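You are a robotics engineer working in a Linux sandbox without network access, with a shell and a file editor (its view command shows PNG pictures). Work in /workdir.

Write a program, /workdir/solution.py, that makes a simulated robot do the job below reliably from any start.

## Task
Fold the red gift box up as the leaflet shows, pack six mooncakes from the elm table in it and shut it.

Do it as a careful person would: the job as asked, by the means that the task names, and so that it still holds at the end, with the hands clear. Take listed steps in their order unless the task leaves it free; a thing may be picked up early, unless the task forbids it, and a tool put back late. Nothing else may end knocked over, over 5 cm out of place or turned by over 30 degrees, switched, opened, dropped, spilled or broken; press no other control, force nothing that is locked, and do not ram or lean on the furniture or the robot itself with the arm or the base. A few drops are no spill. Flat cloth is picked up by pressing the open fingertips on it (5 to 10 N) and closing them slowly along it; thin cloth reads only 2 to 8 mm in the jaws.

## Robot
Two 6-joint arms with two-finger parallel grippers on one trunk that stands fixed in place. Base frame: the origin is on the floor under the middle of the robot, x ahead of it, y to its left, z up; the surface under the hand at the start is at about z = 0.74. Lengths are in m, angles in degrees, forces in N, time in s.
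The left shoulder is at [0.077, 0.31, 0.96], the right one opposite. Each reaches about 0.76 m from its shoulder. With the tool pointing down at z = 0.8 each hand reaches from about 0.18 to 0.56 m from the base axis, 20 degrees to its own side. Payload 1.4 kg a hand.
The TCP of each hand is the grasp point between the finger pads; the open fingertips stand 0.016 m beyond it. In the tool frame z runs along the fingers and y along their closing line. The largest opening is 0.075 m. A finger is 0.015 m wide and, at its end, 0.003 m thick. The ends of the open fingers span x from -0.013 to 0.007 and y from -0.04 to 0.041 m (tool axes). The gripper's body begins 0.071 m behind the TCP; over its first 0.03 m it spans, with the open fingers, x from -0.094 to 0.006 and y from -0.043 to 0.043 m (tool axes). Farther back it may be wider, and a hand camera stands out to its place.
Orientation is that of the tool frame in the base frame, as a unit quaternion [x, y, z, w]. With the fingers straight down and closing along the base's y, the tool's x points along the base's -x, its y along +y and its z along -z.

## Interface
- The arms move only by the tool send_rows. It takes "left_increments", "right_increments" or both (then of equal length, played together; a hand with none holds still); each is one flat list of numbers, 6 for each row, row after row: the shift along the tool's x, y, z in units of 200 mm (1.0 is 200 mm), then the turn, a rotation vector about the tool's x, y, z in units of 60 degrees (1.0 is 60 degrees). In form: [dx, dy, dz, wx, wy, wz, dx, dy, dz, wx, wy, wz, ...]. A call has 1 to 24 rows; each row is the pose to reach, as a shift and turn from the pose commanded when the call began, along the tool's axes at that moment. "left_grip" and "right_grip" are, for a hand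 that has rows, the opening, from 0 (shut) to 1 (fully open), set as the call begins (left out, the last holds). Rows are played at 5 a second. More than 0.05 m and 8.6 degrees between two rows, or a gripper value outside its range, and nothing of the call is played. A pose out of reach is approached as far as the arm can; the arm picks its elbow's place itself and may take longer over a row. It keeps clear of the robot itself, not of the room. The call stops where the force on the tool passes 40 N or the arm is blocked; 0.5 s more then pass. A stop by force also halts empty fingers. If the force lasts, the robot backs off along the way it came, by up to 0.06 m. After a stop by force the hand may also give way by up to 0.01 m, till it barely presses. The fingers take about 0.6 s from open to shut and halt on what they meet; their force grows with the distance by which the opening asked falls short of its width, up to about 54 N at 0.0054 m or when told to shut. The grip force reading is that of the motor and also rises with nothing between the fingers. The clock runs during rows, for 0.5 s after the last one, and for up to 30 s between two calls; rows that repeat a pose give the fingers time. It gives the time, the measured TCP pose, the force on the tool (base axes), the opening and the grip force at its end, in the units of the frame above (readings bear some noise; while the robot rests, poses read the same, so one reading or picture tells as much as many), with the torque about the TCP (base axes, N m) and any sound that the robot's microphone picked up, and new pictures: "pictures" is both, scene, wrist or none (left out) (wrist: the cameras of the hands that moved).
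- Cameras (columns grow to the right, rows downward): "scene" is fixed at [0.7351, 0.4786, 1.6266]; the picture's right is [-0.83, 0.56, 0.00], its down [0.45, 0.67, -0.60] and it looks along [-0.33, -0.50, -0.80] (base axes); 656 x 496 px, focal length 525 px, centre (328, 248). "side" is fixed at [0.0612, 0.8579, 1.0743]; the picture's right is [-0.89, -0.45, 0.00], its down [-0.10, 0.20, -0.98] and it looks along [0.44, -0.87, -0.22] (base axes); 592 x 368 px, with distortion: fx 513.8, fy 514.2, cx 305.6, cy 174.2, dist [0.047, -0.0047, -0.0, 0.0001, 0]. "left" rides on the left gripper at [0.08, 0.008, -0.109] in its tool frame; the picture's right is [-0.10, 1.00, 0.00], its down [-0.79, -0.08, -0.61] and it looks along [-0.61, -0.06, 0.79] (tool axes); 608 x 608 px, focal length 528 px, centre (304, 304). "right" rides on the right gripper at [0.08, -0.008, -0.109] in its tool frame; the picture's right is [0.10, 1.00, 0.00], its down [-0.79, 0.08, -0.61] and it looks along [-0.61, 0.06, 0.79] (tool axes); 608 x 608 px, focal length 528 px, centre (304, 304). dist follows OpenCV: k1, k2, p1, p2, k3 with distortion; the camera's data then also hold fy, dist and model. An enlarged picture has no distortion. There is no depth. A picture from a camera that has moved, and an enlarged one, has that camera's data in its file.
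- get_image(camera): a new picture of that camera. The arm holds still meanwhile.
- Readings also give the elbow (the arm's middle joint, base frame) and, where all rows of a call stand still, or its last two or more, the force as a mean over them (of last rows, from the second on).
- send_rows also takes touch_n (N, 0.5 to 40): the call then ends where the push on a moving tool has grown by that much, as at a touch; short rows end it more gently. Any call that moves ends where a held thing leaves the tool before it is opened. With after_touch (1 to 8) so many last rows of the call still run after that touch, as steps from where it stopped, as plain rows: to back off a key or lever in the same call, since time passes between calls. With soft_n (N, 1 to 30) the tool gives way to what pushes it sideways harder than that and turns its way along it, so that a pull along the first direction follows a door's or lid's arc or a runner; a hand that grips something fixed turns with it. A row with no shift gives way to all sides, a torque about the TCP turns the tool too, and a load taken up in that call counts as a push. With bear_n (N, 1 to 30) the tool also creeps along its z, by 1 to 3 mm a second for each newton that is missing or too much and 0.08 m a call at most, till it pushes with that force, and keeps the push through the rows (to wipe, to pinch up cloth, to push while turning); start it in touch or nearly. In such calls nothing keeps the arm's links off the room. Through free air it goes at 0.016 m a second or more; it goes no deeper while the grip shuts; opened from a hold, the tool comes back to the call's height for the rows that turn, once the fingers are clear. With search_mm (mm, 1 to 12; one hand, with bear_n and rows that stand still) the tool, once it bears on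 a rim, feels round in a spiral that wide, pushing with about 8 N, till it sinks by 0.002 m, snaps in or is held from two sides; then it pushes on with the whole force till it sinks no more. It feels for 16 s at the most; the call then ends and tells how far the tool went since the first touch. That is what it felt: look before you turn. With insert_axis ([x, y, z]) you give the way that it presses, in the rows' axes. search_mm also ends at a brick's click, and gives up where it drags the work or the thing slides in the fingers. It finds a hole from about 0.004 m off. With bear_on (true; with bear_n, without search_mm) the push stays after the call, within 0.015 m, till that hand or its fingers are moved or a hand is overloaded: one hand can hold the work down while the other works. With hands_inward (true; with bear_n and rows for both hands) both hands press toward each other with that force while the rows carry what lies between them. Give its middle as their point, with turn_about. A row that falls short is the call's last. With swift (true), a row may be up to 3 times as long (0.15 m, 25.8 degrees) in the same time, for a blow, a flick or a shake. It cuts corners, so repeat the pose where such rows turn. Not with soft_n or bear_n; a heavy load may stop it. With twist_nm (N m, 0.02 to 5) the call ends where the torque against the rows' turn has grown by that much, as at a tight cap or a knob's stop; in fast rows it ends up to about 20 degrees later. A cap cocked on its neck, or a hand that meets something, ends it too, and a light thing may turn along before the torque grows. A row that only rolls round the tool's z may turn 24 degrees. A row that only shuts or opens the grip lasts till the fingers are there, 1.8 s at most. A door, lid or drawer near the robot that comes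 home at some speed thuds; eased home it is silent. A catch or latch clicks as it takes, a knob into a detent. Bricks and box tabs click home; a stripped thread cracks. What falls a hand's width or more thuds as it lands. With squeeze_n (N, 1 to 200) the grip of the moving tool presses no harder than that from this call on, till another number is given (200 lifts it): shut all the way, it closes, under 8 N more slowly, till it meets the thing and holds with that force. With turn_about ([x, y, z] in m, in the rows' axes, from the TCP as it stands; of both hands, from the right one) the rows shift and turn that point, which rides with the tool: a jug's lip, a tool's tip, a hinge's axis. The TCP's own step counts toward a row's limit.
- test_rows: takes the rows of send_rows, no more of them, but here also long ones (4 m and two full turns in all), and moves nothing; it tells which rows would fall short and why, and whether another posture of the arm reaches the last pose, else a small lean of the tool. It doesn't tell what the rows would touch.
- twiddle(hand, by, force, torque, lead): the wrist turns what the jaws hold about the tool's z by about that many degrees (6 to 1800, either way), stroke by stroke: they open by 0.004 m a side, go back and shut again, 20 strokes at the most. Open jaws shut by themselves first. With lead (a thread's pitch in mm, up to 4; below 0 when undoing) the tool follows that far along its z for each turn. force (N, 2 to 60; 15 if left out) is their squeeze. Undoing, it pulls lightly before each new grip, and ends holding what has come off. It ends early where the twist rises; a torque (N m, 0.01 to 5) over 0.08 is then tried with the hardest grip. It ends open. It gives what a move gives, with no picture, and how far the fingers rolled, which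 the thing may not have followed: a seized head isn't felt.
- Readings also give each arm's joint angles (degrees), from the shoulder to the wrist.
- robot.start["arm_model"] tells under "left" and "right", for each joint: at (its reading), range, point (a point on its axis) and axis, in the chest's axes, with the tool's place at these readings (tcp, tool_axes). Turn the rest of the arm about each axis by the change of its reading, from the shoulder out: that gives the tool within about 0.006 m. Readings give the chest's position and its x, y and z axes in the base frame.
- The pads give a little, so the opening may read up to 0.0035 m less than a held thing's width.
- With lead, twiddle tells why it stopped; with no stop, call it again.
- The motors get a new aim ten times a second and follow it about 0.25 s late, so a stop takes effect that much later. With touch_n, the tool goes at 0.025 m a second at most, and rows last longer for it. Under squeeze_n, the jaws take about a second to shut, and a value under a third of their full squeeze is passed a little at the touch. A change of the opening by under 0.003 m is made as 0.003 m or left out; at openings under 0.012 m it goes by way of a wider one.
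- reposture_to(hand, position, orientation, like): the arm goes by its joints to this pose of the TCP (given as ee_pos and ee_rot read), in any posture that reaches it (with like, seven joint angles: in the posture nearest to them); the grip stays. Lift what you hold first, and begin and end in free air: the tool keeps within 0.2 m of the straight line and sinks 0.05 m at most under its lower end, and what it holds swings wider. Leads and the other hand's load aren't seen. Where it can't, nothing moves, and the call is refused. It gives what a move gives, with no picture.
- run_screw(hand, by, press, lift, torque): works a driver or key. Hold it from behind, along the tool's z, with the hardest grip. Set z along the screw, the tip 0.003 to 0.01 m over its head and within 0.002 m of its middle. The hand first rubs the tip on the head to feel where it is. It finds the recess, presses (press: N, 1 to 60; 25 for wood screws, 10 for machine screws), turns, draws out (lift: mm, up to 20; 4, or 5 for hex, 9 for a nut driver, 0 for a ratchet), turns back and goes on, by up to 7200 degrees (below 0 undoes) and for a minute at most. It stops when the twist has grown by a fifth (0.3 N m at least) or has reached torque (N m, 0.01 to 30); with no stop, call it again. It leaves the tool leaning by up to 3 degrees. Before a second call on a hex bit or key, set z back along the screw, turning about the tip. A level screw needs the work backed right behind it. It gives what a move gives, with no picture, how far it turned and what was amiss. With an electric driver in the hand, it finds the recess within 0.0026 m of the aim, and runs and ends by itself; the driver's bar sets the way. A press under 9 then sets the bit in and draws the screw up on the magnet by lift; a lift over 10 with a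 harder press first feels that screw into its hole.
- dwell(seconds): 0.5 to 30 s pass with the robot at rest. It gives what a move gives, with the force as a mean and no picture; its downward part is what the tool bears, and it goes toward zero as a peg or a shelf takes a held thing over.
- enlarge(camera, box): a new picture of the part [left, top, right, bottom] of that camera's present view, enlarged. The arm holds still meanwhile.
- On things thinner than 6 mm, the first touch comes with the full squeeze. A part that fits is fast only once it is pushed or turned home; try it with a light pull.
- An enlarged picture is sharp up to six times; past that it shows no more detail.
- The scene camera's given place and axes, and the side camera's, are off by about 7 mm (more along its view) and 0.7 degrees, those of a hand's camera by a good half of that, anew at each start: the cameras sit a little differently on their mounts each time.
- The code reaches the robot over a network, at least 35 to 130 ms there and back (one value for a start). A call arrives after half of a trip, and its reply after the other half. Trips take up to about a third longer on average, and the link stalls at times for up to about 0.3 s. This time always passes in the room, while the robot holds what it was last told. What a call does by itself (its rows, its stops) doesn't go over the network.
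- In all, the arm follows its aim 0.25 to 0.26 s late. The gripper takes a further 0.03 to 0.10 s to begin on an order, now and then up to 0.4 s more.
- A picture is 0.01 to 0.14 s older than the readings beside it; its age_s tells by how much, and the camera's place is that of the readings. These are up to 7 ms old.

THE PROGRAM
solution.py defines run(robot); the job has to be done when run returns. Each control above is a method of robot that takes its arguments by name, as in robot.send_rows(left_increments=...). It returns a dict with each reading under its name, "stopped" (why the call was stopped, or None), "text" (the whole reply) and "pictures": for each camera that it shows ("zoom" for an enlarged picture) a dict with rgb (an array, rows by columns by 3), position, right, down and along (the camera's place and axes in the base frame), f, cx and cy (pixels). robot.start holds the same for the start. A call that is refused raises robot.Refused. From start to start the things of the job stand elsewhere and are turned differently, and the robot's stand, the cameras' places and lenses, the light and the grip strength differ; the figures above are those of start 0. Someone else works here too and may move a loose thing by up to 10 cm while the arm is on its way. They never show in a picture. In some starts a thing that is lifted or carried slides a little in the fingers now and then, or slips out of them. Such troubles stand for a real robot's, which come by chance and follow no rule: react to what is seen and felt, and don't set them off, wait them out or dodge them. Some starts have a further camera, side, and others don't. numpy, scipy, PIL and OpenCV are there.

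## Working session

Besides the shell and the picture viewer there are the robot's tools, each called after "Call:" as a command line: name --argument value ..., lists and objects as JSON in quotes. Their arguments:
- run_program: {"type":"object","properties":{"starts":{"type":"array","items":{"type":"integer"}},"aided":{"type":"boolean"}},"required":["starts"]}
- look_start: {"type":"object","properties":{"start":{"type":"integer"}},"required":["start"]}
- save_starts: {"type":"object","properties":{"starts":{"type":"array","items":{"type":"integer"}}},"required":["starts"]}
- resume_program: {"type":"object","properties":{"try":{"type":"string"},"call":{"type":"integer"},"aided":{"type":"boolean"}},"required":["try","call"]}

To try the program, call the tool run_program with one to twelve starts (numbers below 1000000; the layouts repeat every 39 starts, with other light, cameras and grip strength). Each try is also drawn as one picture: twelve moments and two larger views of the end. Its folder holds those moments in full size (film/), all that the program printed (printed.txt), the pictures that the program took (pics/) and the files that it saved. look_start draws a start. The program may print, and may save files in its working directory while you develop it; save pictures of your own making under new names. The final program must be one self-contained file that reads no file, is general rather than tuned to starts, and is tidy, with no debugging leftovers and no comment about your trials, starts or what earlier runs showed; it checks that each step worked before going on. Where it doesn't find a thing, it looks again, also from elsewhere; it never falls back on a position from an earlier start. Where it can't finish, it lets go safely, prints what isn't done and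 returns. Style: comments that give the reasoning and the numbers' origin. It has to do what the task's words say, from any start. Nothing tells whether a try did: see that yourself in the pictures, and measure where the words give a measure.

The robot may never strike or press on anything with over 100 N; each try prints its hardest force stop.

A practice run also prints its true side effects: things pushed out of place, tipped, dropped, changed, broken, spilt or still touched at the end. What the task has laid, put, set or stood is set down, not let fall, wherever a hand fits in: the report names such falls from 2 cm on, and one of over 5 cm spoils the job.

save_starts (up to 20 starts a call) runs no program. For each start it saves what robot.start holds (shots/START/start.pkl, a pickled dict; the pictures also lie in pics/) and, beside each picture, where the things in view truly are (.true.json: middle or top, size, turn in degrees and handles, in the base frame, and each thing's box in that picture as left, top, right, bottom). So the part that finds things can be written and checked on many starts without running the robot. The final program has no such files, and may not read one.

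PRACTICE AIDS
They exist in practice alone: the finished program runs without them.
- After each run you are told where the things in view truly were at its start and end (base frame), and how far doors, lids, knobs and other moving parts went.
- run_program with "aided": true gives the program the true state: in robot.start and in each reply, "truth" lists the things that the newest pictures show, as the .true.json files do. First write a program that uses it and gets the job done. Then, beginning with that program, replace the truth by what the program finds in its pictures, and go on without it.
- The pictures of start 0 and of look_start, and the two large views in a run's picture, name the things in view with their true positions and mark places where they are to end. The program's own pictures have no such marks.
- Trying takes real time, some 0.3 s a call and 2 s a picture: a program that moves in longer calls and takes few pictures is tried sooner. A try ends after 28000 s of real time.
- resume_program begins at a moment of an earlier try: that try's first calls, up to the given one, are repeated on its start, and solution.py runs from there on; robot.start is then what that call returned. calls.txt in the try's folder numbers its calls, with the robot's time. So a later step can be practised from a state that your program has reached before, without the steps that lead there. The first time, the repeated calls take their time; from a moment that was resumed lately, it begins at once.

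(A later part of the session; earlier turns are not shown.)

View /workdir/runs/127_start141/film.png

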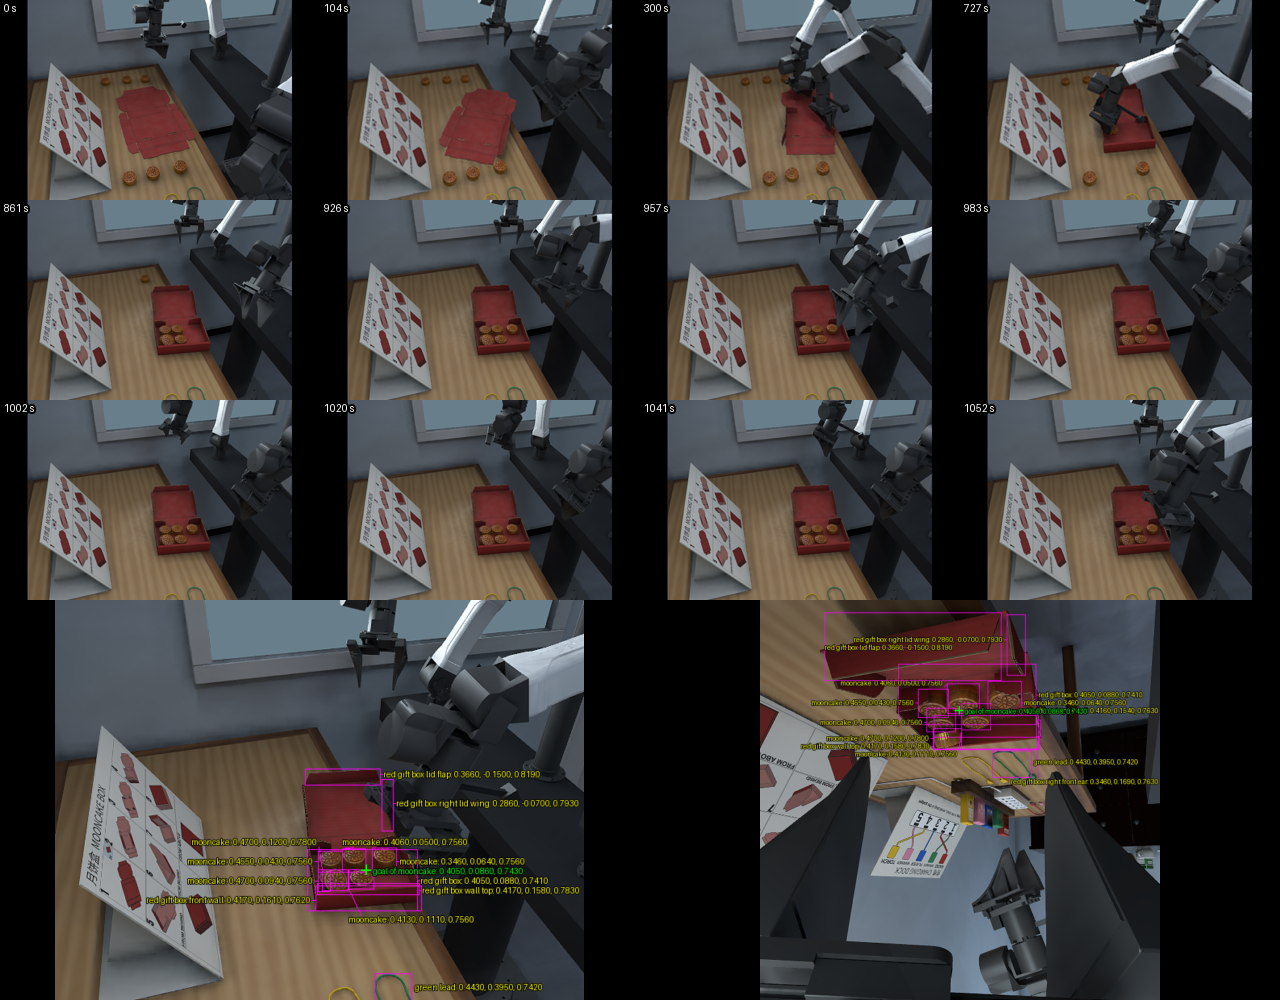

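```bash
cd /workdir; cat src/5_cell.py
```

```text
# ------------------------------------------------------------------------------------------------
# Moving the arms. Their joints are springs, so a push is asked for by commanding the joints beyond
# where they are to be. A pace is the most that a row may shift, turn, and change a joint.

QUICK, STEADY, SLOW, CREEP = (0.043, 7.6, 20), (0.02, 6.5, 12), (0.011, 5, 4), (0.006, 3, 3)
MOST_ROWS = 24
FULL_SQUEEZE = 200
# The room that a ball should have: the farther from the fingertips, the more an error of angle tells.
NEED = np.r_[np.interp(length(HAND[:, :3]), [0.01, 0.1], [0.002, 0.012]), np.full(len(ARM_RADII), 0.015)]
IS_FINGER, IS_END = (np.pad(flags, (0, len(ARM_RADII))) for flags in (JAW_OF != 0, FINGER_END))
ARMS_APART = 0.04
STRETCHED, SETTLING = 50, 3.5  # with its elbow straighter than this, an arm takes seconds to come to rest
ALL = slice(None)


def other(side):
    return SIDES[side == "left"]


class Key:
    """A pose of the fingertips in the box frame.

    With it go the opening, a push (at a point of the tip frame), the carton's shape meanwhile (its
    changed creases and the floor's motion), and the panels that the fingers may touch.
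    """

    def __init__(self, T, width=0.0, force=NONE, at=NONE, folds=(), touch=(), floor=np.eye(4)):
        self.T, self.width, self.force, self.at = T, width, np.asarray(force, float), at
        self.folds, self.touch, self.floor = dict(folds), touch, floor

    def but(self, by=NONE, back=0.0, **changes):
        """This key shifted, drawn back along the fingers, or otherwise changed."""
        return Key(**{**vars(self), "T": shift(by) @ self.T @ shift(-back * Z), **changes})

    def slack(self, by=NONE, back=0.0, **changes):
        return self.but(by, back, force=NONE, **changes)


class Batch:
    """Keys side by side as arrays."""

    def __init__(self, keys, folds):
        self.T, self.width, self.force, self.at, self.floor = (
            np.array([getattr(key, name) for key in keys]) for name in ("T", "width", "force", "at", "floor"))
        self.angles = np.array([list({**folds, **key.folds}.values()) for key in keys])
        self.touch = np.array([[name in key.touch for name in NAMES] for key in keys])

    def from_carton(self, centres, which, balls=ALL, berth=0):
        """For these keys, the least margin of balls (in the box frame) from the panels and the table."""
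        margins, berth = [], np.broadcast_to(berth, len(which))
        for part in np.array_split(np.arange(len(which)), len(which) // 100 + 1):
            index, at = which[part], centres[part]
            touch = self.touch[index, :, None]
            gaps = from_panels(self.floor[index, None] @ fold(self.angles[index]), at)
            gaps[touch & IS_FINGER[balls] | touch.any(1, keepdims=True) & IS_END[balls]] = 1
            gaps = np.minimum(gaps.min(1) - berth[part, None], np.where(IS_END[balls], 1, at[..., 2]))
            margins.append(((gaps - RADII[balls]) / NEED[balls]).min(1))
        return np.concatenate(margins)


class Hand:
    """An arm's latest readings, the pose that it has been told, and the joint angles meant by that."""

    def __init__(self, side, chain, start):
        self.side, self.chain = side, chain
        self.sign = np.sign(chain.point[0, 1])
        self.update(start)
        self.anchor()

    def update(self, reply):
        position, quaternion, self.width, self.squeeze = (
            reply[f"{self.side}_{name}"] for name in ("ee_pos", "ee_rot", "width", "grasp_force"))
        self.read = pose(Rotation.from_quat(quaternion).as_matrix(), position)
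        q = self.chain.joints(self.read)
        self.q = q if np.isfinite(q).all() else np.array(reply[f"{self.side}_joint angles"])[Chain.USED]

    def anchor(self):
        """Rows are relative, so taking the reading in free air for the command cancels sag and friction."""
        self.command = self.aim = self.q

    def rows(self, path):
        steps = inverse(self.chain.forward(self.command)[0]) @ self.chain.forward(path)[0]
        return np.hstack([steps[:, :3, 3] / 0.2, rotvec(steps) / np.radians(60)]).ravel().tolist()

    def rows_needed(self, a, b, pace):
        T = self.chain.forward(np.linspace(a, b, 9))[0]
        steps = inverse(T[:-1]) @ T[1:]
        sizes = 8 * length(steps[:, :3, 3]).max(), 8 * np.degrees(length(rotvec(steps))).max(), abs(b - a).max()
        return max(1, int(np.ceil(max(np.divide(sizes, pace)))))

    def slack(self, q, command):
        """The margin to the lag at which the arm counts as blocked: 0.125 m or 20.5 degrees at the tool."""
        lag = inverse(self.chain.forward(q)[0]) @ self.chain.forward(command)[0]
        return np.minimum((0.125 - length(lag[:, :3, 3])) / 0.015, (20.5 - np.degrees(length(rotvec(lag)))) / 3)

    def spare(self, q):
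        """The margin to the joints' stops; a stretched elbow and a straight wrist are avoided too."""
        spare = np.minimum(q - self.chain.range[:, 0], self.chain.range[:, 1] - q)
        return np.nan_to_num(((spare - [3, 3, 12, 3, 8, 3]) / [12, 12, 25, 12, 12, 12]).min(-1), nan=-9)


class Cell:
    """The robot, and all that it knows of the things before it."""

    def __init__(self, robot):
        self.robot, start = robot, robot.start
        chest = pose(np.transpose(start["chest axes"]), start["chest position"])
        self.hands = {side: Hand(side, Chain(start["arm_model"][side], chest), start) for side in SIDES}
        self.belief, self.room = Belief(), Room()
        views = {name: View(start["pictures"][name], self.hands, name) for name in ("scene", *SIDES)}
        self.mounts = {side: views[side].mount for side in SIDES}
        self.scene = views["scene"]
        self.belief.discover([self.belief.admit(view) for view in views.values()])
        self.clicks, self.goes, self.tried = 0, collections.Counter(), collections.Counter()

    def call(self, name, **arguments):
        try:
            reply = getattr(self.robot, name)(**arguments)
        except self.robot.Refused as refusal:
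            raise Trouble(f"the robot refused a call: {refusal}") from refusal
        for side, hand in self.hands.items():
            if f"{side}_ee_pos" in reply:
                hand.update(reply)
        self.clicks += str(reply.get("heard")).count("click")
        return reply

    def wait(self, seconds):
        self.call("dwell", seconds=seconds)

    # -- Between the box frame and the joints

    def tip(self, side):
        """Where the fingertips truly are, in the box frame."""
        hand, belief = self.hands[side], self.belief
        T = hand.chain.forward(hand.q + belief.joint_errors(hand, hand.q))[0]
        return inverse(belief.box) @ nudge(belief[side, "base"]) @ T @ TIP

    def centres(self, side, q, width):
        """The true centres of an arm's balls at joint readings."""
        hand = self.hands[side]
        centres = body_centres(hand.chain, q + self.belief.joint_errors(hand, q), width)
        return apply(nudge(self.belief[side, "base"]), centres)

    def standing(self, side):
        """An arm's balls as the robot checks them: where it is, and where it has been told to be."""
        hand = self.hands[side]
        return body_centres(hand.chain, np.array([hand.q, hand.command]), hand.width)

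    def joints(self, side, batch, box, beyond=0.0):
        """The joint readings at keys, and the commands that also give their pushes."""
        hand = self.hands[side]
        W = inverse(nudge(self.belief[side, "base"])) @ box @ batch.T
        q = hand.chain.joints(W @ inverse(TIP), beyond)
        _, points, axes = hand.chain.forward(q)
        levers = cross(axes, apply(W, batch.at)[:, None] - points)
        q = q - self.belief.joint_errors(hand, q)
        return q, q + np.degrees((levers * rotate(box, batch.force)[:, None]).sum(-1) / STIFFNESS)

    def commands(self, side, keys):
        """A key that was planned at the end of the arm's reach may slip a little past it with the next picture."""
        return self.joints(side, Batch(keys, self.belief.folds), self.belief.box, 0.01)[1]

    def clearance(self, side, batch, which, box, q, command, cakes, berth=0):
        """The least margin from all things at each of these keys, and the balls that the robot checks.

        A berth is further room to keep in passing, as a panel may stand some degrees off.
        """
        centres = self.centres(side, q, batch.width[which])
        aimed = body_centres(self.hands[side].chain, command, batch.width[which])
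        margins = [batch.from_carton(apply(inverse(box), centres), which, berth=berth),
                   ((from_trunk(aimed[:, :-4]) - RADII[:-4] - 0.006) / 0.02).min(1),
                   (length(aimed[:, len(HAND) - 1, None] - aimed[:, -3:]).min(1) - 0.08) / 0.03,  # camera to upper arm
                   ((from_cakes(centres, cakes) - RADII - np.reshape(berth, (-1, 1)) / 2) / (NEED + 0.002)).min(1),
                   self.room.margin(centres)]
        return np.min(margins, 0), aimed

    # -- Rows

    def path(self, ends, pace):
        """Joint angles row by row, for one hand or both, through the same number of ends each."""
        paths = {side: [self.hands[side].command] for side in ends}
        for stage in zip(*ends.values()):
            count = max(self.hands[side].rows_needed(paths[side][-1], q, pace) for side, q in zip(ends, stage))
            for side, q in zip(ends, stage):
                paths[side] += list(np.linspace(paths[side][-1], q, count + 1)[1:])
        return {side: np.array(path[1:]) for side, path in paths.items()}

    def send(self, paths, options):
        """One call of rows. Gives the number of rows that are done."""
        rows = {f"{side}_increments": self.hands[side].rows(path) for side, path in paths.items()}
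        reply = self.call("send_rows", **rows, **options)
        short = " ".join(text for name, text in reply.items() if "out of reach" in name)
        by = re.search(r"take that pose.*short by ([\d.]+) m and ([\d.]+) deg", short)
        if by and float(by[1]) < 0.005 and float(by[2]) < 5:
            short = ""
        row = re.search(r"row (\d+)", reply["stopped"] or short)
        done = int(row[1]) - 1 if row else min(map(len, paths.values()))
        for side, path in paths.items() if done else ():
            self.hands[side].command = self.hands[side].aim = path[done - 1]
        if reply["stopped"]:
            # Any stop takes the push out of both hands.
            for hand in self.hands.values():
                hand.command = hand.q
        if short or reply["stopped"] and "left the tool" not in reply["stopped"]:
            raise Trouble(short or reply["stopped"])
        return done

    def play(self, paths, grips, holding=False, **options):
        """Play joint paths. Jaws that only slide off the card stop a call too; then it is taken up again."""
        before, grips, slips = {side: hand.q for side, hand in self.hands.items()}, dict(grips), 0
        for _ in range(12):
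            count = min(map(len, paths.values()))
            options.update({f"{side}_grip": min(width / JAWS, 1.0) for side, width in grips.items()})
            done = self.send({side: path[:MOST_ROWS] for side, path in paths.items()}, options)
            if done == count:
                return
            paths = {side: path[done:] for side, path in paths.items()}
            if done < MOST_ROWS:
                if holding:
                    raise Trouble("what was held has left the jaws")
                for side, hand in self.hands.items():
                    if side not in paths and abs(hand.aim - hand.command).max() > 1:
                        self.send(self.path({side: [before[side], hand.aim]}, STEADY), {})
                    elif side in paths and slips and grips.get(side, hand.width) > 0.01:
                        grips[side] = hand.width + 0.0035  # jaws that open aren't thought to hold anything
                paths, slips = self.path(paths, QUICK), slips + 1
        raise Trouble("a move was stopped again and again")

    def both(self, keys, pace=SLOW, hold=0, grips=(), **options):
        """Lead hands through keys, as many for each, and stay for some rows at the last."""
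        self.belief.suspect(name for side in keys for key in keys[side] for name in key.folds)
        ends = {side: self.commands(side, keys[side]) for side in keys}
        if not all(np.isfinite(q).all() for q in ends.values()):
            raise Trouble("a pose is out of reach")
        paths = {side: np.vstack([path] + [path[-1]] * hold) for side, path in self.path(ends, pace).items()}
        self.play(paths, grips, **options)

    def do(self, side, *keys, pace=STEADY, grip=None, **options):
        self.both({side: keys}, pace, grips={} if grip is None else {side: grip}, **options)

    def land(self, side, key):
        """Set the fingertips down before they push, or they would swing aside in the air."""
        self.do(side, key.slack(0.005 * Z), key.slack(-0.007 * Z), key, pace=SLOW)

    def pinch(self, side, key, thickness=CARD, squeeze=FULL_SQUEEZE):
        self.do(side, key, pace=CREEP, grip=0, squeeze_n=squeeze, hold=3 if squeeze == FULL_SQUEEZE else 8)
        self.check_grip(side, thickness)

    def check_grip(self, side, thickness=CARD):
        """The pads give, so a held thing reads somewhat thinner than it is."""
        if not max(0.3 * thickness, thickness - 0.009) < self.hands[side].width < thickness + 0.005:
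            raise Trouble(f"the {side} jaws don't hold what they should")

    def let_go(self, side, key, width=0.026):
        self.do(side, key.slack(), grip=width, squeeze_n=FULL_SQUEEZE, hold=2)
        self.do(side, key.slack(back=0.05))

    # -- Through free air

    def route(self, side, key):
        """Rows to a key: straight by the joints where that is clear, else over the top or by the lookout."""
        hand, here, rival = self.hands[side], self.tip(side), self.standing(other(side))
        width, box = max(hand.width, key.width), self.belief.box
        best = -np.inf, None
        for cost, height, aside in sorted((h + 0.15 * a, h, a) for h in (0, 0.08, 0.13, 0.19, 0.25) for a in (0, 1)):
            if best[0] > 0.8 - cost - 0.01:
                break
            stops = [Key(T).but(Z * (height - T[2, 3])) if height > T[2, 3] else None for T in (here, key.T)]
            stops = [stop for stop in (stops[0], aside and self.lookouts(side)[0], stops[1], key) if stop]
            ends = self.commands(side, stops)
            if not np.isfinite(ends[-1]).all():
                raise Trouble("a pose is out of reach")
            ends = {side: np.vstack([ends[:-1][hand.spare(ends[:-1]) > -0.2], ends[-1]])}
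            probes = self.path(ends, (0.02, 10, 20))[side]
            probes = probes[1:-2] if len(probes) > 3 else probes[-1:]
            tips = (inverse(box) @ hand.chain.forward(probes)[0] @ TIP)[:, :3, 3]
            berth = np.clip(0.4 * cdist(tips, [here[:3, 3], key.T[:3, 3]]).min(1) - 0.006, 0, 0.02)
< truncated lines 280-283 >
...       if score > best[0]:
                best = score, ends
        return self.path(best[1], QUICK)[side]

    def travel(self, keys):
        """Bring hands to keys in free air: together where they keep apart, else one after the other."""
        keys = {side: key for side, key in keys.items() if abs(self.hands[side].width - key.width) > 0.004
                or not abs(self.commands(side, [key]) - self.hands[side].command).max() < 1.5}
        paths = {side: self.route(side, key) for side, key in keys.items()}
        if not paths:
            return
        count = max(map(len, paths.values())) + 1
        paths = {side: np.pad(path, ((0, count - len(path)), (0, 0)), "edge") for side, path in paths.items()}
        if len(paths) == 2:
            a, b = (body_centres(self.hands[side].chain, path, JAWS) for side, path in paths.items())
            gaps = list(map(between, a, b))
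            if min(gaps) < min(2 * ARMS_APART, gaps[0], gaps[-1]) - 0.005:
                swap = min(between(a, b[0]), between(a[-1], b)) < min(between(a[0], b), between(a, b[-1]), ARMS_APART)
                for side in list(keys)[::-1 if swap else 1]:
                    self.travel({side: keys[side]})
                return
        self.play(paths, {side: key.width for side, key in keys.items()}, squeeze_n=FULL_SQUEEZE)
        if min(self.hands[side].q[2] for side in keys) < STRETCHED:
            self.wait(SETTLING)
        for side in keys:
            self.hands[side].anchor()

    def back_off(self):
        """After any trouble: take the push away, open the jaws, and draw the fingers out the way they point."""
        for hand in self.hands.values():
            hand.aim = hand.command
        for side in sorted(SIDES, key=lambda side: -self.tip(side)[2, 3]):
            here = Key(self.tip(side))
            if here.T[2, 3] > 0.2:
                continue
            with contextlib.suppress(Trouble):
                self.do(side, here, grip=max(self.hands[side].width + 0.008, 0.024), squeeze_n=FULL_SQUEEZE, hold=2)
            for away in (here.but(back=0.06), here.but(0.06 * Z)):
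                with contextlib.suppress(Trouble):
                    self.do(side, away)
                    self.hands[side].anchor()
                    break

    # -- Looking

    def picture(self, camera):
        return View(self.call("get_image", camera=camera)["pictures"][camera], self.hands, camera)

    def close_up(self):
        """The scene camera's view of the carton and a hand's breadth around it."""
        camera = self.belief.camera(self.scene)[0]
        pixels = self.scene.project(camera, apply(self.belief.motions()[RIM_PANEL], RIM_AT))
        margin = 0.06 * self.scene.f / length(camera[:3, 3] - self.belief.box[:3, 3])
        box = np.r_[np.maximum(pixels.min(0) - margin, 0), np.minimum(pixels.max(0) + margin, self.scene.size)]
        if min(box[2:] - box[:2]) < 60:
            return self.picture("scene")
        return View(self.call("enlarge", camera="scene", box=box.tolist())["pictures"]["zoom"], self.hands, "scene")

    def gaze(self, side, position, target, roll=0):
        """The key with the fingertips at a place, and a target in the part of the picture that they leave free."""
        mount = inverse(TIP) @ self.mounts[side]
        own, eye = aim(rotate(mount, [0, -0.33, 1]), rotate(mount, Y)), position
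        for _ in range(3):
            T = pose(aim(target - eye, Z) @ turn(Z, roll) @ own.T, position)
            eye = apply(T, mount[:3, 3])
        return Key(inverse(self.belief.box) @ T, JAWS)

    def roomiest(self, side, keys, bonus=None, rival=None):
        """Keys in free air, best first, and clear of the other arm if they can be; none touches a thing."""
        batch, box = Batch(keys, self.belief.folds), self.belief.box
        q = self.joints(side, batch, box)[0]
        spare = self.hands[side].spare(q)
        which = np.flatnonzero(spare > 0)
        if not len(which):
            return []
        margins, centres = self.clearance(side, batch, which, box, q[which], q[which], self.room.all_cakes(box))
        margins = np.minimum(np.minimum(margins / 2, spare[which]), 1)
        gaps = [between(arm, rival) for arm in centres] if rival is not None else 1
        worth = margins + np.minimum(np.divide(gaps, ARMS_APART), 2) + (bonus(centres) if bonus else 0)
        return [keys[which[k]] for k in np.argsort(-worth, kind="stable") if margins[k] > 0.2]

    def lookouts(self, side, rival=None):
        """Places by the arm's own shoulder from which it sees the box, clear of what the other arm will sweep."""
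        box, sign = self.belief.box, self.hands[side].sign
        keys = [self.gaze(side, np.array([x, sign * y, z]), apply(box, 0.04 * Y))
                for z, x, y in grid((0.98, 1.05), (0.26, 0.32, 0.21), (0.25, 0.33, 0.18, 0.41))]
        eye = self.scene.given[:3, 3]
        sights = unit(apply(box, grid((-0.12, 0.12), (-0.14, 0, 0.14, 0.26), [0.02])) - eye)

        def bonus(centres):
            """The arm shouldn't hide the box from the scene camera either."""
            offsets = length(cross(sights[:, None, None], centres[:, COARSE] - eye))
            return (offsets > RADII[COARSE] + 0.015).all(-1).mean(0)

        return self.roomiest(side, keys, bonus, rival) or keys

    def look(self, went_well):
        """Stand back and find the box, its creases and the cakes; from other places too if need be."""
        for attempt in range(5):
            lookouts = {side: self.lookouts(side) for side in sorted(SIDES, key=lambda side: -self.tip(side)[2, 3])}
            try:
                self.travel({side: keys[attempt * 3 % len(keys)] for side, keys in lookouts.items()})
            except Trouble:
                self.back_off()
                continue
            views = [self.picture("scene") if attempt else self.close_up()] + [self.picture(side) for side in SIDES]
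            trial = copy.deepcopy(self.belief)
            if trial.follow([trial.admit(view) for view in views], 12 if went_well else 3) > 0.5 - 0.04 * attempt:
                self.belief = trial
                # Once the lid has been pushed over them, the cakes are out of sight and out of reach.
                for view in views if not self.goes["ShutLid"] else ():
                    self.room.notice(trial, view)
                return
        raise Trouble("the box can't be found")

    def seek_cakes(self):
        """While a cake is missing, look at the table part by part; an arm at its lookout hides what is below it."""
        room, choice = self.room, 5 * self.goes["search"]
        self.goes["search"] += 1
        for x, side in itertools.product((room.edge + 0.09, 0.56), SIDES[::-1]):
            if not room.missing:
                break
            sign = self.hands[side].sign
            target = np.array([x, sign * 0.28, TABLE])
            keys = self.roomiest(side, [self.gaze(side, target - 0.27 * heading(sign * azimuth, tilt), target, sign * roll)
                                        for azimuth, tilt, roll in grid((0, 30, 60, 90, 120), (35, 20), (0, 45, 90))])
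            if keys:
                self.travel({other(side): self.lookouts(other(side))[0], side: keys[choice % len(keys)]})
                for camera in (side, "scene"):
                    room.notice(self.belief, self.belief.admit(self.picture(camera)))

    def glance(self, side):
        """From close by, correct the hand's place against the box, and notice if someone has moved it."""
        self.belief.loosen(0.002, 0.5)
        for _ in range(2):
            seen, due = self.belief.adjust(self.belief.admit(self.picture(side)), 0.012)
            if seen >= 0.35 * due - 4:
                return
            self.wait(SETTLING)
            self.hands[side].anchor()
        raise Trouble("the box isn't where it was")

    def calibrate(self):
        """Look at the flat blank from differently turned wrists, which shows each joint's true zero."""
        for _ in range(3):
            self.travel({side: self.lookouts(side)[0] for side in SIDES})
            self.belief = belief = Belief()
            views = [belief.admit(self.picture(name)) for name in ("scene", *SIDES)]
            if belief.discover(views) < 0.35:
                continue
            first = belief.admit(self.close_up())
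            belief.adjust(first, 0.05)
            for side in SIDES:
                box, sign = belief.box, self.hands[side].sign
                for azimuth, tilt, roll in ((-80, 35, 0), (-5, 35, -35), (-40, 55, 40)):
                    keys = [self.gaze(side, box[:3, 3] - distance * heading(sign * (azimuth + a), tilt + t),
                                      apply(box, 0.04 * Y), sign * (roll + r))
                            for distance, a, t, r in grid((0.23, 0.29), (0, -20, 20), (0, -12, 12), (0, -25, 25))]
                    for key in self.roomiest(side, keys, rival=self.standing(other(side)))[:1]:
                        with contextlib.suppress(Trouble):
                            self.travel({side: key})
                        views.append(self.picture(side))
                self.travel({side: self.lookouts(side)[0]})
            # The pictures only fit together if nobody has moved the blank meanwhile.
            last = belief.admit(self.close_up())
            before, after = (np.divide(*np.sum(belief.support([view]), 1) + [0, 1]) for view in (first, last))
            if after < 0.7 * before:
                continue
            for side in SIDES:
                own = [view for view in views if view.hand and view.hand.side == side]
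                belief.see_fingertips(own)
                for view in own:
                    belief.adjust(belief.admit(view), 0.05)
            self.room.survey(belief, views)
            for view in views:
                self.room.notice(belief, view)
            return
        raise Trouble("the flat box can't be found")


# ------------------------------------------------------------------------------------------------
# Choosing how to do a step. A task spans a grid of ways; each way is a list of keys, and its score
# is its least margin from joint stops and from things (1 is ample, 0 touches) less a cost.

Way = collections.namedtuple("Way", "score task side how swept")


class Task:
    sides, grid = SIDES, []
    helper = None               # what the other hand does meanwhile
    together = [(ALL, ALL)]     # which keys of the two fall in the same time
    place = (0.41, 0.01, 172)   # where both wrists reach round the box best, for this step and the next ones

    def __init__(self, cell):
        self.cell, self.name = cell, type(self).__name__

    @property
    def folds(self):
        return self.cell.belief.folds

    def keys(self, *how):
        raise NotImplementedError

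    def cost(self, *how):
        return 0.0

    def obstacles(self, box):
        return self.cell.room.all_cakes(box)

    def drafts(self):
        """What holds wherever the box stands: the ways' keys, their costs, and how the hand fits the carton."""
        hows = list(itertools.product(*self.grid))
        batch = Batch([key for how in hows for key in self.keys(*how)], self.folds)
        balls, index = COARSE[COARSE < len(HAND)], np.arange(len(batch.T))
        centres = hand_centres(batch.T, batch.width)
        fit = batch.from_carton(centres[:, balls], index, balls)
        return (hows, batch, index.reshape(len(hows), -1), fit.reshape(len(hows), -1).min(1),
                np.array([self.cost(*how) for how in hows]), centres[:, BULK])

    def ways(self, box, side, count, rival=None):
        """The best few ways for a hand, if need be beside the other arm; one that has failed counts for less."""
        cell, hand, (hows, batch, index, fit, costs, bulk) = self.cell, self.cell.hands[side], self.drafts
        q, command = cell.joints(side, batch, box)
        # A fingertip can't land beside the table, whose edge is known to a centimetre or so.
        landing = np.where(batch.T[:, 2, 3] < 0.008, apply(box @ batch.T, batch.at)[:, 0] - cell.room.edge, 1)
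        reach = np.min([hand.spare(q), hand.spare(command), (landing - 0.012) / 0.02], 0)
        hard = (reach > -1) & (length(batch.force) > 9)
        reach[hard] = np.minimum(reach[hard], hand.slack(q[hard], command[hard]))
        margins = rough = np.minimum(reach[index].min(1), fit)
        if rival is not None:
            gaps = cdist(apply(box, bulk).reshape(-1, 3), rival[:, 0, COARSE].mean(0)) - GIRTH[COARSE]
            gaps = (gaps.min(1).reshape(len(hows), -1, len(BULK)) - GIRTH[BULK]).min((1, 2))
            rough = np.minimum(margins, gaps / (2.5 * ARMS_APART))
        costs = costs + [0.25 * cell.tried[self.name, side, how] for how in hows]
        best = [k for k in np.argsort(costs - np.minimum(rough, 1) - 0.02 * np.minimum(rough, 3))[:count]
                if margins[k] > -1]
        if not best:
            return []
        which = index[best].ravel()
        clear, aimed = cell.clearance(side, batch, which, box, q[which], command[which], self.obstacles(box))
        margins = np.minimum(margins[best], clear.reshape(len(best), -1).min(1))
        scores = np.minimum(margins, 1) + 0.02 * np.minimum(margins, 3) - costs[best]
        swept = np.concatenate([aimed, body_centres(hand.chain, q[which], batch.width[which])], 1)
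        swept = swept.reshape(len(best), -1, 2, len(RADII), 3)
        return [Way(scores[k], self, side, hows[best[k]], swept[k]) for k in np.argsort(-scores)]

    def plan(self, box, count=40):
        """The best score with the box at a pose, the way that has it, and the helper's way."""
        best = -9, None, None
        for side in self.sides:
            ways = [way for way in self.ways(box, side, count) if way.score > best[0]]
            if ways and not self.helper:
                best = ways[0].score, ways[0], None
            elif ways:
                aids = self.helper.ways(box, other(side), count, ways[0].swept[self.together[0][0]])
                for way, aid in itertools.product(ways[:8], aids):
                    if min(way.score, aid.score) > best[0]:
                        gap = min(between(way.swept[own], aid.swept[its]) for own, its in self.together)
                        score = min(way.score, aid.score, gap / ARMS_APART)
                        best = max(best, (score, way, aid), key=lambda plan: plan[0])
        return best

    def approach(self, way, aid):
        """Bring the hands to their first keys, let the helper take hold, and give the keys as now seen."""
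        cell, idle = self.cell, other(way.side)
        cell.travel({idle: self.helper.keys(*aid.how)[0] if aid else cell.lookouts(idle, way.swept)[0],
                     way.side: self.keys(*way.how)[0]})
        if aid:
            cell.glance(aid.side)
            self.helper.take_hold(aid)
        cell.glance(way.side)
        return self.keys(*way.how)
```

```bash
cd /workdir; grep -n "def \|^class " src/4_sight.py; n=$(grep -n '    def support' src/4_sight.py | cut -d: -f1); m=$(grep -n '    def discover' src/4_sight.py | cut -d: -f1); sed -n "$n,$((m+2))p" src/4_sight.py; ls runs/127_start141/rec | tr '\n' ' '; cat dev/replay.py | head -50
```

```text
13:def sample(image, pixels):
19:class View:
22:    def __init__(self, picture, hands, name):
36:    def pixels(self, local):
39:    def project(self, camera, points):
42:    def mask(self, camera, centres, radii):
50:    def edge_distances(self):
64:    def trace(self, points, tangents):
74:    def agreement(self, points, tangents, tolerance):
83:def finger_apex(brightness, guess):
103:def card_edges(eye, motions, pick):
127:def hunt(score, guess, middle, span, count):
137:class Belief:
147:    def __init__(self):
168:    def __getitem__(self, key):
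171:    def __setitem__(self, key, value):
174:    def renew(self, key, value):
181:    def loosen(self, way, share=0.0):
187:    def box(self):
192:    def box(self, B):
196:    def folds(self):
199:    def expect(self, folds):
203:    def suspect(self, creases):
206:    def lock(self):
213:    def motions(self):
216:    def joint_errors(self, hand, q):
221:    def camera(self, view):
238:    def admit(self, view):
254:    def solve(self, measure, prior, rounds):
265:    def see_fingertips(self, views):
274:        def residuals(six):
277:        def measure():
288:    def slopes(self, view, flat, panels, normals):
304:    def refine(self, views, reaches=(0.005, 0.003, 0.002), first=None):
326:            def measure():
340:    def support(self, views, tolerance=0.003):
351:    def seek_box(self, views, way, angle, count):
360:        def score(tries, tolerance):
371:    def discover(self, views):
384:    def seek_folds(self, views, group, trust):
395:        def score(tries, tolerance):
410:    def follow(self, views, trust):
438:    def adjust(self, view, way):
456:def from_above(belief, view, height):
465:def disc_mean(image, radius):
471:def over_wood(free, warm, red):
481:def find_cakes(belief, view):
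510:def cell_of(point):
514:def in_tray(points):
518:class Room:
526:    def __init__(self):
530:    def all_cakes(self, box):
534:    def without(self, cakes):
542:    def margin(self, centres):
549:    def survey(self, belief, views):
557:        def border(values, where, start):
574:    def missing(self):
577:    def free_spots(self):
580:    def notice(self, belief, view):
588:        def from_sight(cake):
591:        def gone(cake):
594:        def steep(cake):
597:        def fits(cake):
    def support(self, views, tolerance=0.003):
        """For each panel, the number of its edge points that are seen and that should be."""
        seen, due = np.zeros((2, len(NAMES)))
        for view in views:
            camera = self.camera(view)[0]
            _, points, tangents, shown = card_edges(camera[:3, 3], self.motions(), slice(None))
            value, weight = view.agreement(apply(inverse(camera), points), tangents @ camera[:3, :3], tolerance)
            seen += np.bincount(RIM_PANEL, shown * weight * value, len(NAMES))
            due += np.bincount(RIM_PANEL, shown * weight, len(NAMES))
        return seen, due

    def seek_box(self, views, way, angle, count):
        """The best pose for the box as it is folded, up to so far from the expected one."""
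        sets = []
        for view in views:
            camera = self.camera(view)[0]
            _, points, tangents, shown = card_edges(camera[:3, 3], self.motions(), slice(None, None, 2))
            sets.append((view, inverse(camera), apply(inverse(self.box), points[shown]), tangents[shown] @ self.box[:3, :3]))
        guess = np.array([*self.box[:2, 3], yaw_of(self.box)])

        def score(tries, tolerance):
            total = -0.02 * length((tries - guess) / [0.001, 0.001, 0.4]) * (way < 0.05)
            for (view, back, points, tangents), part in itertools.product(sets, range(0, len(tries), 1000)):
                T = back @ on_table(*tries[part:part + 1000].T)
                value, weight = view.agreement(spread(T, points), tangents @ T[:, :3, :3].swapaxes(1, 2),
                                               tolerance * np.clip(way / 0.06, 0.7, 1.7))
                total[part:part + 1000] += ((value - 0.25) * weight).sum(1)
            return total

        return on_table(*hunt(score, guess, guess, [way, way, angle], count))

    def discover(self, views):
        """Find the flat blank, in whichever picture shows it best and however it is turned."""
        finds = []
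0020_calibrate.pkl 0022_glance.pkl 0029_look.pkl 0032_glance.pkl 0034_glance.pkl 0057_look.pkl 0059_glance.pkl 0070_look.pkl 0072_glance.pkl 0086_look.pkl 0088_glance.pkl 0097_look.pkl 0099_glance.pkl 0101_glance.pkl 0113_look.pkl 0115_glance.pkl 0124_look.pkl 0126_glance.pkl 0128_glance.pkl 0140_look.pkl 0142_glance.pkl 0144_glance.pkl 0156_look.pkl 0159_glance.pkl 0161_glance.pkl 0173_look.pkl 0175_glance.pkl 0177_glance.pkl 0204_look.pkl 0206_glance.pkl 0215_look.pkl 0217_glance.pkl 0219_glance.pkl 0261_look.pkl 0263_glance.pkl 0265_glance.pkl 0284_look.pkl 0286_glance.pkl 0295_look.pkl 0297_glance.pkl 0300_glance.pkl 0313_look.pkl 0315_glance.pkl 0324_look.pkl 0327_glance.pkl 0330_glance.pkl 0343_look.pkl 0345_glance.pkl 0354_look.pkl 0356_glance.pkl 0359_glance.pkl 0372_look.pkl 0378_glance.pkl 0385_look.pkl 0391_glance.pkl 0398_look.pkl 0404_glance.pkl 0411_look.pkl 0418_glance.pkl 0425_look.pkl 0444_glance.pkl 0451_look.pkl 0470_glance.pkl 0477_look.pkl 0493_look.pkl 0509_look.pkl 0525_look.pkl 0541_look.pkl 0557_look.pkl 0573_look.pkl 0589_look.pkl exec(open('/workdir/dev/base.py').read())
def sn(n): return n if isinstance(n,str) else ''.join(w[0] for w in n[0].split())+'NF'[n[1]<0]
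AB={n:(n[:2] if isinstance(n,str) else sn(n)) for n in CREASES}
def fs(f): return ' '.join('%s%.0f'%(AB[n],f[n]) for n in CREASES if abs(f.get(n,0))>1.5)
def load(path):
    d=pickle.load(open(path,'rb')); start=d['start']; chest=pose(np.transpose(start["chest axes"]),start["chest position"])
    ch={s:Chain(start['arm_model'][s],chest) for s in SIDES}; views=[]
    for r in d['views']:
        hands={s:Hand(s,ch[s],start) for s in SIDES}
        for s in SIDES: vars(hands[s]).update(r['hands'][s])
        v=View(dict(r['picture'],rgb=cv2.imdecode(r['png'],1)),hands,r['name']); v.raw=r; views.append(v)
    def belief(k):
        b=Belief(); b.x,b.P=(a.copy() for a in d[k]); return b
    room=Room(); vars(room).update(d['room'])
    return d,views,belief('before'),belief('after'),room
def draw(b,v,scale=1,room=None,crop=False):
    img=cv2.resize(v.rgb[...,::-1],None,fx=scale,fy=scale); cam=b.camera(v)[0]
    m=cv2.resize(v.free,None,fx=scale,fy=scale,interpolation=cv2.INTER_NEAREST)==0; img[m]=(img[m]*.7+np.array([60,0,0])).astype(np.uint8)
    _,pts,tg,shown=card_edges(cam[:3,3],b.motions(),slice(None))
    val,w=v.agreement(apply(inverse(cam),pts),tg@cam[:3,:3],.003)
    for p,s,a,ww in zip(v.project(cam,pts),shown,val,w):
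        if s and ww>0 and abs(p).max()<2000: cv2.circle(img,tuple(((p+.5)*scale-.5).round().astype(int).tolist()),2,(0,255,0) if a>.4 else (255,255,0),-1)
    if room:
        for c in room.all_cakes(b.box):
            p=v.project(cam,c)
            if abs(p).max()<2000: cv2.drawMarker(img,tuple((p*scale).astype(int).tolist()),(255,0,255),cv2.MARKER_CROSS,14,2)
    return img
def sheet(imgs,name,cols=3,size=600):
    imgs=[cv2.resize(i,None,fx=size/max(i.shape[:2]),fy=size/max(i.shape[:2]),interpolation=cv2.INTER_AREA) for i in imgs]
    imgs=[np.pad(i,((0,size-i.shape[0]),(0,size-i.shape[1]),(0,0))) for i in imgs]; imgs+=[0*imgs[0]]*(-len(imgs)%cols)
    cv2.imwrite('/workdir/view/'+name,np.vstack([np.hstack(imgs[k:k+cols]) for k in range(0,len(imgs),cols)]))
def find(run,n): return glob.glob('/workdir/runs/%s/rec/%04d_*'%(run,int(n)))[0]
if __name__=='__main__':
    imgs=[]
    for n in sys.argv[2:]:
        d,views,b0,b1,room=load(find(sys.argv[1],n)); print(n,d['task'],'before',fs(b0.folds),'\n after',fs(b1.folds),'\n truth',fs(views[-1].raw['truth']['now']))
        for v in views:
            x=b1.x.copy(),b1.P.copy(); b1.admit(v); b1.x,b1.P=x
            imgs.append(draw(b1,v,1,room))
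    sheet(imgs,'a.png',min(3,len(imgs)))
```

```bash
cd /workdir; sed -n 238,340p src/4_sight.py; sed -n 371,456p src/4_sight.py; python3 dev/replay.py 127_start141 418 444 404
```

```text
    def admit(self, view):
        """Mask the arms out of a new picture. A hand's camera has moved, so its play is new."""
        if view.hand:
            self.renew((view.hand.side, "play"), 0)
        camera = self.camera(view)[0]
        for hand in view.hands:
            centres = body_centres(hand.chain, hand.q + self.joint_errors(hand, hand.q), hand.width)
            centres = apply(nudge(self[hand.side, "base"]), centres)
            if hand is view.hand:
                count = 2 * len(FINGER)
                view.mask(camera, centres[:count], RADII[:count] + 4 * MM)
                view.free[int(view.project(view.mount, [0.012, 0, -0.045])[1]):] = 0  # the palm
            else:
                view.mask(camera, centres, RADII + 14 * MM)
        return view

    def solve(self, measure, prior, rounds):
        """Gauss-Newton from the present mean; measure() gives weighted residuals and slopes."""
        scale = np.outer(self.spread, self.spread)
        information = np.linalg.inv(self.P / scale)
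        for _ in range(rounds):
            r, J = measure()
            J = J * self.spread
            H = information + J.T @ J
            self.x = self.x - self.spread * np.linalg.solve(H, J.T @ r + information @ ((self.x - prior) / self.spread))
        return np.linalg.inv(H) * scale

    def see_fingertips(self, views):
        """Tie a hand's camera to its open fingers, which stand out in the mean of several pictures."""
        view, brightness = views[0], np.mean([np.exp(view.bright) for view in views], 0)
        key = view.hand.side, "mount"
        tips = np.array([APEX * [1, s, 1] + s * view.hand.width / 2 * Y for s in (1, -1)])
        found = [finger_apex(brightness, p) for p in view.project(view.mount, tips)]
        if found[0] is None or found[1] is None:
            return False

        def residuals(six):
            return (view.project(view.mount @ nudge(six), tips) - found).ravel() / 0.6

        def measure():
            r, J = residuals(self[key]), np.zeros((4, len(self.x)))
            J[:, self.part[key]] = np.transpose([residuals(self[key] + 1e-6 * e) - r for e in np.eye(6)]) / 1e-6
            return r, J

        prior = self.x.copy()
        P = self.solve(measure, prior, 3)
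        fits = abs(residuals(self[key])).max() < 2.5
        self.x, self.P = (self.x, P) if fits else (prior, self.P)
        return fits

    def slopes(self, view, flat, panels, normals):
        """Pixels of points of the blank, and how each unknown moves them along image normals."""
        camera, twists = self.camera(view)
        motions = self.motions()
        points = apply(motions[panels], flat)
        local = apply(inverse(camera), points)
        pull = np.hstack([normals, -(normals * local[:, :2]).sum(1, keepdims=True) / local[:, 2:]])
        pull = (pull * view.f / local[:, 2:]) @ camera[:3, :3].T
        wrench = np.hstack([pull, cross(points, pull)])
        J = -wrench @ twists.T
        J[:, self.part["box"]] = np.hstack([pull, cross(points - self.box[:3, 3], pull)])
        axes = rotate(motions[1:], [PANELS[name][2] for name in CREASES])
        pivots = apply(motions[1:], [PANELS[name][1] for name in CREASES])
        J[:, self.part["folds"]] = wrench @ np.hstack([cross(pivots, axes), axes]).T * CARRIES[:, panels].T
        return view.pixels(local), J

    def refine(self, views, reaches=(0.005, 0.003, 0.002), first=None):
        """Fit all unknowns to the edges nearest to the expected ones (as if the box stood at `first`)."""
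        prior = self.x.copy()
        for reach in reaches:
            motions = self.motions() if first is None else first @ inverse(self.box) @ self.motions()
            first, matches = None, []
            for view in views:
                camera = self.camera(view)[0]
                flat, points, tangents, shown = card_edges(camera[:3, 3], motions, slice(None))
                pixels, normals, weight, scale = view.trace(apply(inverse(camera), points), tangents @ camera[:3, :3])
                use = np.flatnonzero(shown & (weight > 0.3))
                steps = np.outer(reach * scale[use] + 1, np.linspace(-1, 1, 25))
                line = pixels[use, None] + steps[..., None] * normals[use, None]
                over, free = sample(view.red, line) - RED, sample(view.free, line) > 0.99
                a, b = over[:, :-1], over[:, 1:]
                offsets = steps[:, :-1] + np.diff(steps) * a / np.maximum(a - b, 1e-6)
                offsets = np.where((a > 0) & (b <= 0) & free[:, :-1] & free[:, 1:], offsets, np.inf)
                offset = offsets[np.arange(len(use)), abs(offsets).argmin(1)]
                use, offset = use[np.isfinite(offset)], offset[np.isfinite(offset)]
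                matches.append((view, flat[use], RIM_PANEL[use], normals[use],
                                pixels[use] + offset[:, None] * normals[use], scale[use]))

            def measure():
                rows = []
                for view, flat, panels, normals, found, scale in matches:
                    pixels, J = self.slopes(view, flat, panels, normals)
                    r = ((pixels - found) * normals).sum(1)
                    # Neighbouring points err alike, so each counts for little; far-off ones for less.
                    noise = (1 + 0.4 * reach * scale) * np.sqrt(1 + (r / (0.3 + 0.3 * reach * scale)) ** 2)
                    rows.append(np.column_stack([r, J]) / noise[:, None])
                rows = np.vstack(rows)
                return rows[:, 0], rows[:, 1:]

            P = self.solve(measure, prior, 3)
        self.P = P

    def support(self, views, tolerance=0.003):
    def discover(self, views):
        """Find the flat blank, in whichever picture shows it best and however it is turned."""
        finds = []
        for view, yaw in itertools.product(views, (180, 240, 120, 0, 60, 300)):
            self.box = on_table(0.45, 0.0, yaw)
            self.box = self.seek_box([view], 0.2, 32, 3000)
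            seen, due = (n.sum() for n in self.support([view], 0.006))
            finds.append((seen / (due + 40), self.box))
            if finds[-1][0] > 0.7:
                break
        share, self.box = max(finds, key=lambda find: find[0])
        return share

    def seek_folds(self, views, group, trust):
        """The best angles for a group of creases.

        Seen from few places, a standing panel can have the outline of a flat one. So it takes some
        edge points' evidence to leave the expected angles, the more if nothing has touched them.
        """
        which = [CREASES.index(name) for name in group]
        pick = np.flatnonzero(CARRIES[which].any(0)[RIM_PANEL])[::2 if len(which) > 1 else 1]
        angles, cameras = np.degrees(self["folds"]), [self.camera(view)[0] for view in views]
        price = trust if max(map(self.doubt.get, group)) == self.TOUCHED else 20

        def score(tries, tolerance):
            shapes = np.tile(angles, (len(tries), 1))
            shapes[:, which] = tries
            motions, total = self.box @ fold(shapes), -price * np.minimum(length(tries - angles[which]) / 30, 1)
            for view, camera in zip(views, cameras):
                _, points, tangents, shown = card_edges(camera[:3, 3], motions, pick)
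                value, weight = view.agreement(apply(inverse(camera), points), tangents @ camera[:3, :3],
                                               tolerance * (0.5 if len(which) == 1 else 1))
                total += ((value - 0.4) * weight * shown).sum(1)
            return total

        limits = np.array(list(group.values()))
        best = hunt(score, angles[which], limits.mean(1), np.ptp(limits, axis=1) / 2, (40, 300, 700)[len(which) - 1])
        self.x[self.part["folds"][which]] = np.radians(best)

    def follow(self, views, trust):
        """Find the box and its creases again; gives the share of its edges that the pictures bear out."""
        best = None
        expected = self.x.copy(), self.P.copy()
        for way, angle, count in ((0.02, 8, 600), (0.13, 40, 8000)):
            self.x, self.P = (a.copy() for a in expected)
            self.box = self.seek_box(views, way, angle, count)
            for _ in range(2):
                for group in self.GROUPS:
                    seen, due = (n[[NAMES.index(name) for name in group]] for n in self.support(views))
                    if any(map(self.doubt.get, group)) and (np.any(seen < 0.75 * due - 1) or due.sum() < 8):
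                        self.seek_folds(views, group, trust)
                before = self.x.copy()
                self.P = expected[1].copy()
                self.loosen(0.02, 1)
                self.refine(views)
                if abs(self.x - before)[self.part["box"][:2]].max() < 0.002:
                    break
            seen, due = self.support(views)
            share = seen.sum() / (due.sum() + 10)
            if best is None or share > best[0]:
                best = share, self.x, self.P
            if share > 0.55:
                break
        share, self.x, self.P = best
        self.doubt = {name: min(doubt, self.LEFT_ALONE) for name, doubt in self.doubt.items()}
        return share

    def adjust(self, view, way):
        """Learn from one picture whose camera may be off by so much; gives edge points seen and due."""
        before = self.x.copy(), self.P.copy()
        self.refine([view], (0.008, 0.004, 0.003, 0.002), self.seek_box([view], way, way * 200, int(way * 50000)))
        seen, due = (n.sum() for n in self.support([view]))
        if seen < 0.5 * due:
            self.x, self.P = before
        return seen, due


# ------------------------------------------------------------------------------------------------
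# The table from above: pictures are laid onto a level grid of cells.

CELL = 2 * MM
COOLEST = -0.33  # of wood, against its usual warmth; grey things are at about -0.55
CELLS = np.stack(np.meshgrid(np.arange(0.1, 0.8, CELL), np.arange(-0.64, 0.52, CELL), indexing="ij"), -1)


def from_above(belief, view, height):
418 cake 4 before fr89 ri80 in99 ba15 li7 fl72 sN88 sF88 feN90 feF90 beN90 beF89 wN89 wF88 
 after fr89 ri80 in99 ba15 li7 fl72 sN88 sF88 feN90 feF90 beN90 beF89 wN89 wF88 
 truth fr89 ri81 in98 ba15 li7 fl71 sN89 sF89 feN90 feF90 beN87 beF87 wN88 wF89
444 cake 4 before fr89 ri80 in99 ba15 li7 fl72 sN88 sF88 feN90 feF90 beN90 beF90 wN86 wF90 
 after fr89 ri80 in99 ba15 li7 fl72 sN88 sF88 feN90 feF90 beN90 beF90 wN86 wF90 
 truth fr89 ri81 in98 ba15 li7 fl71 sN89 sF89 feN90 feF90 beN87 beF87 wN88 wF89
404 cake 3 before fr89 ri80 in99 ba15 li7 fl72 sN88 sF88 feN90 feF90 beN90 beF89 wN89 wF88 
 after fr89 ri80 in99 ba15 li7 fl72 sN88 sF88 feN90 feF90 beN89 beF89 wN89 wF88 
 truth fr89 ri81 in98 ba15 li7 fl71 sN89 sF89 feN90 feF90 beN87 beF87 wN88 wF89
```

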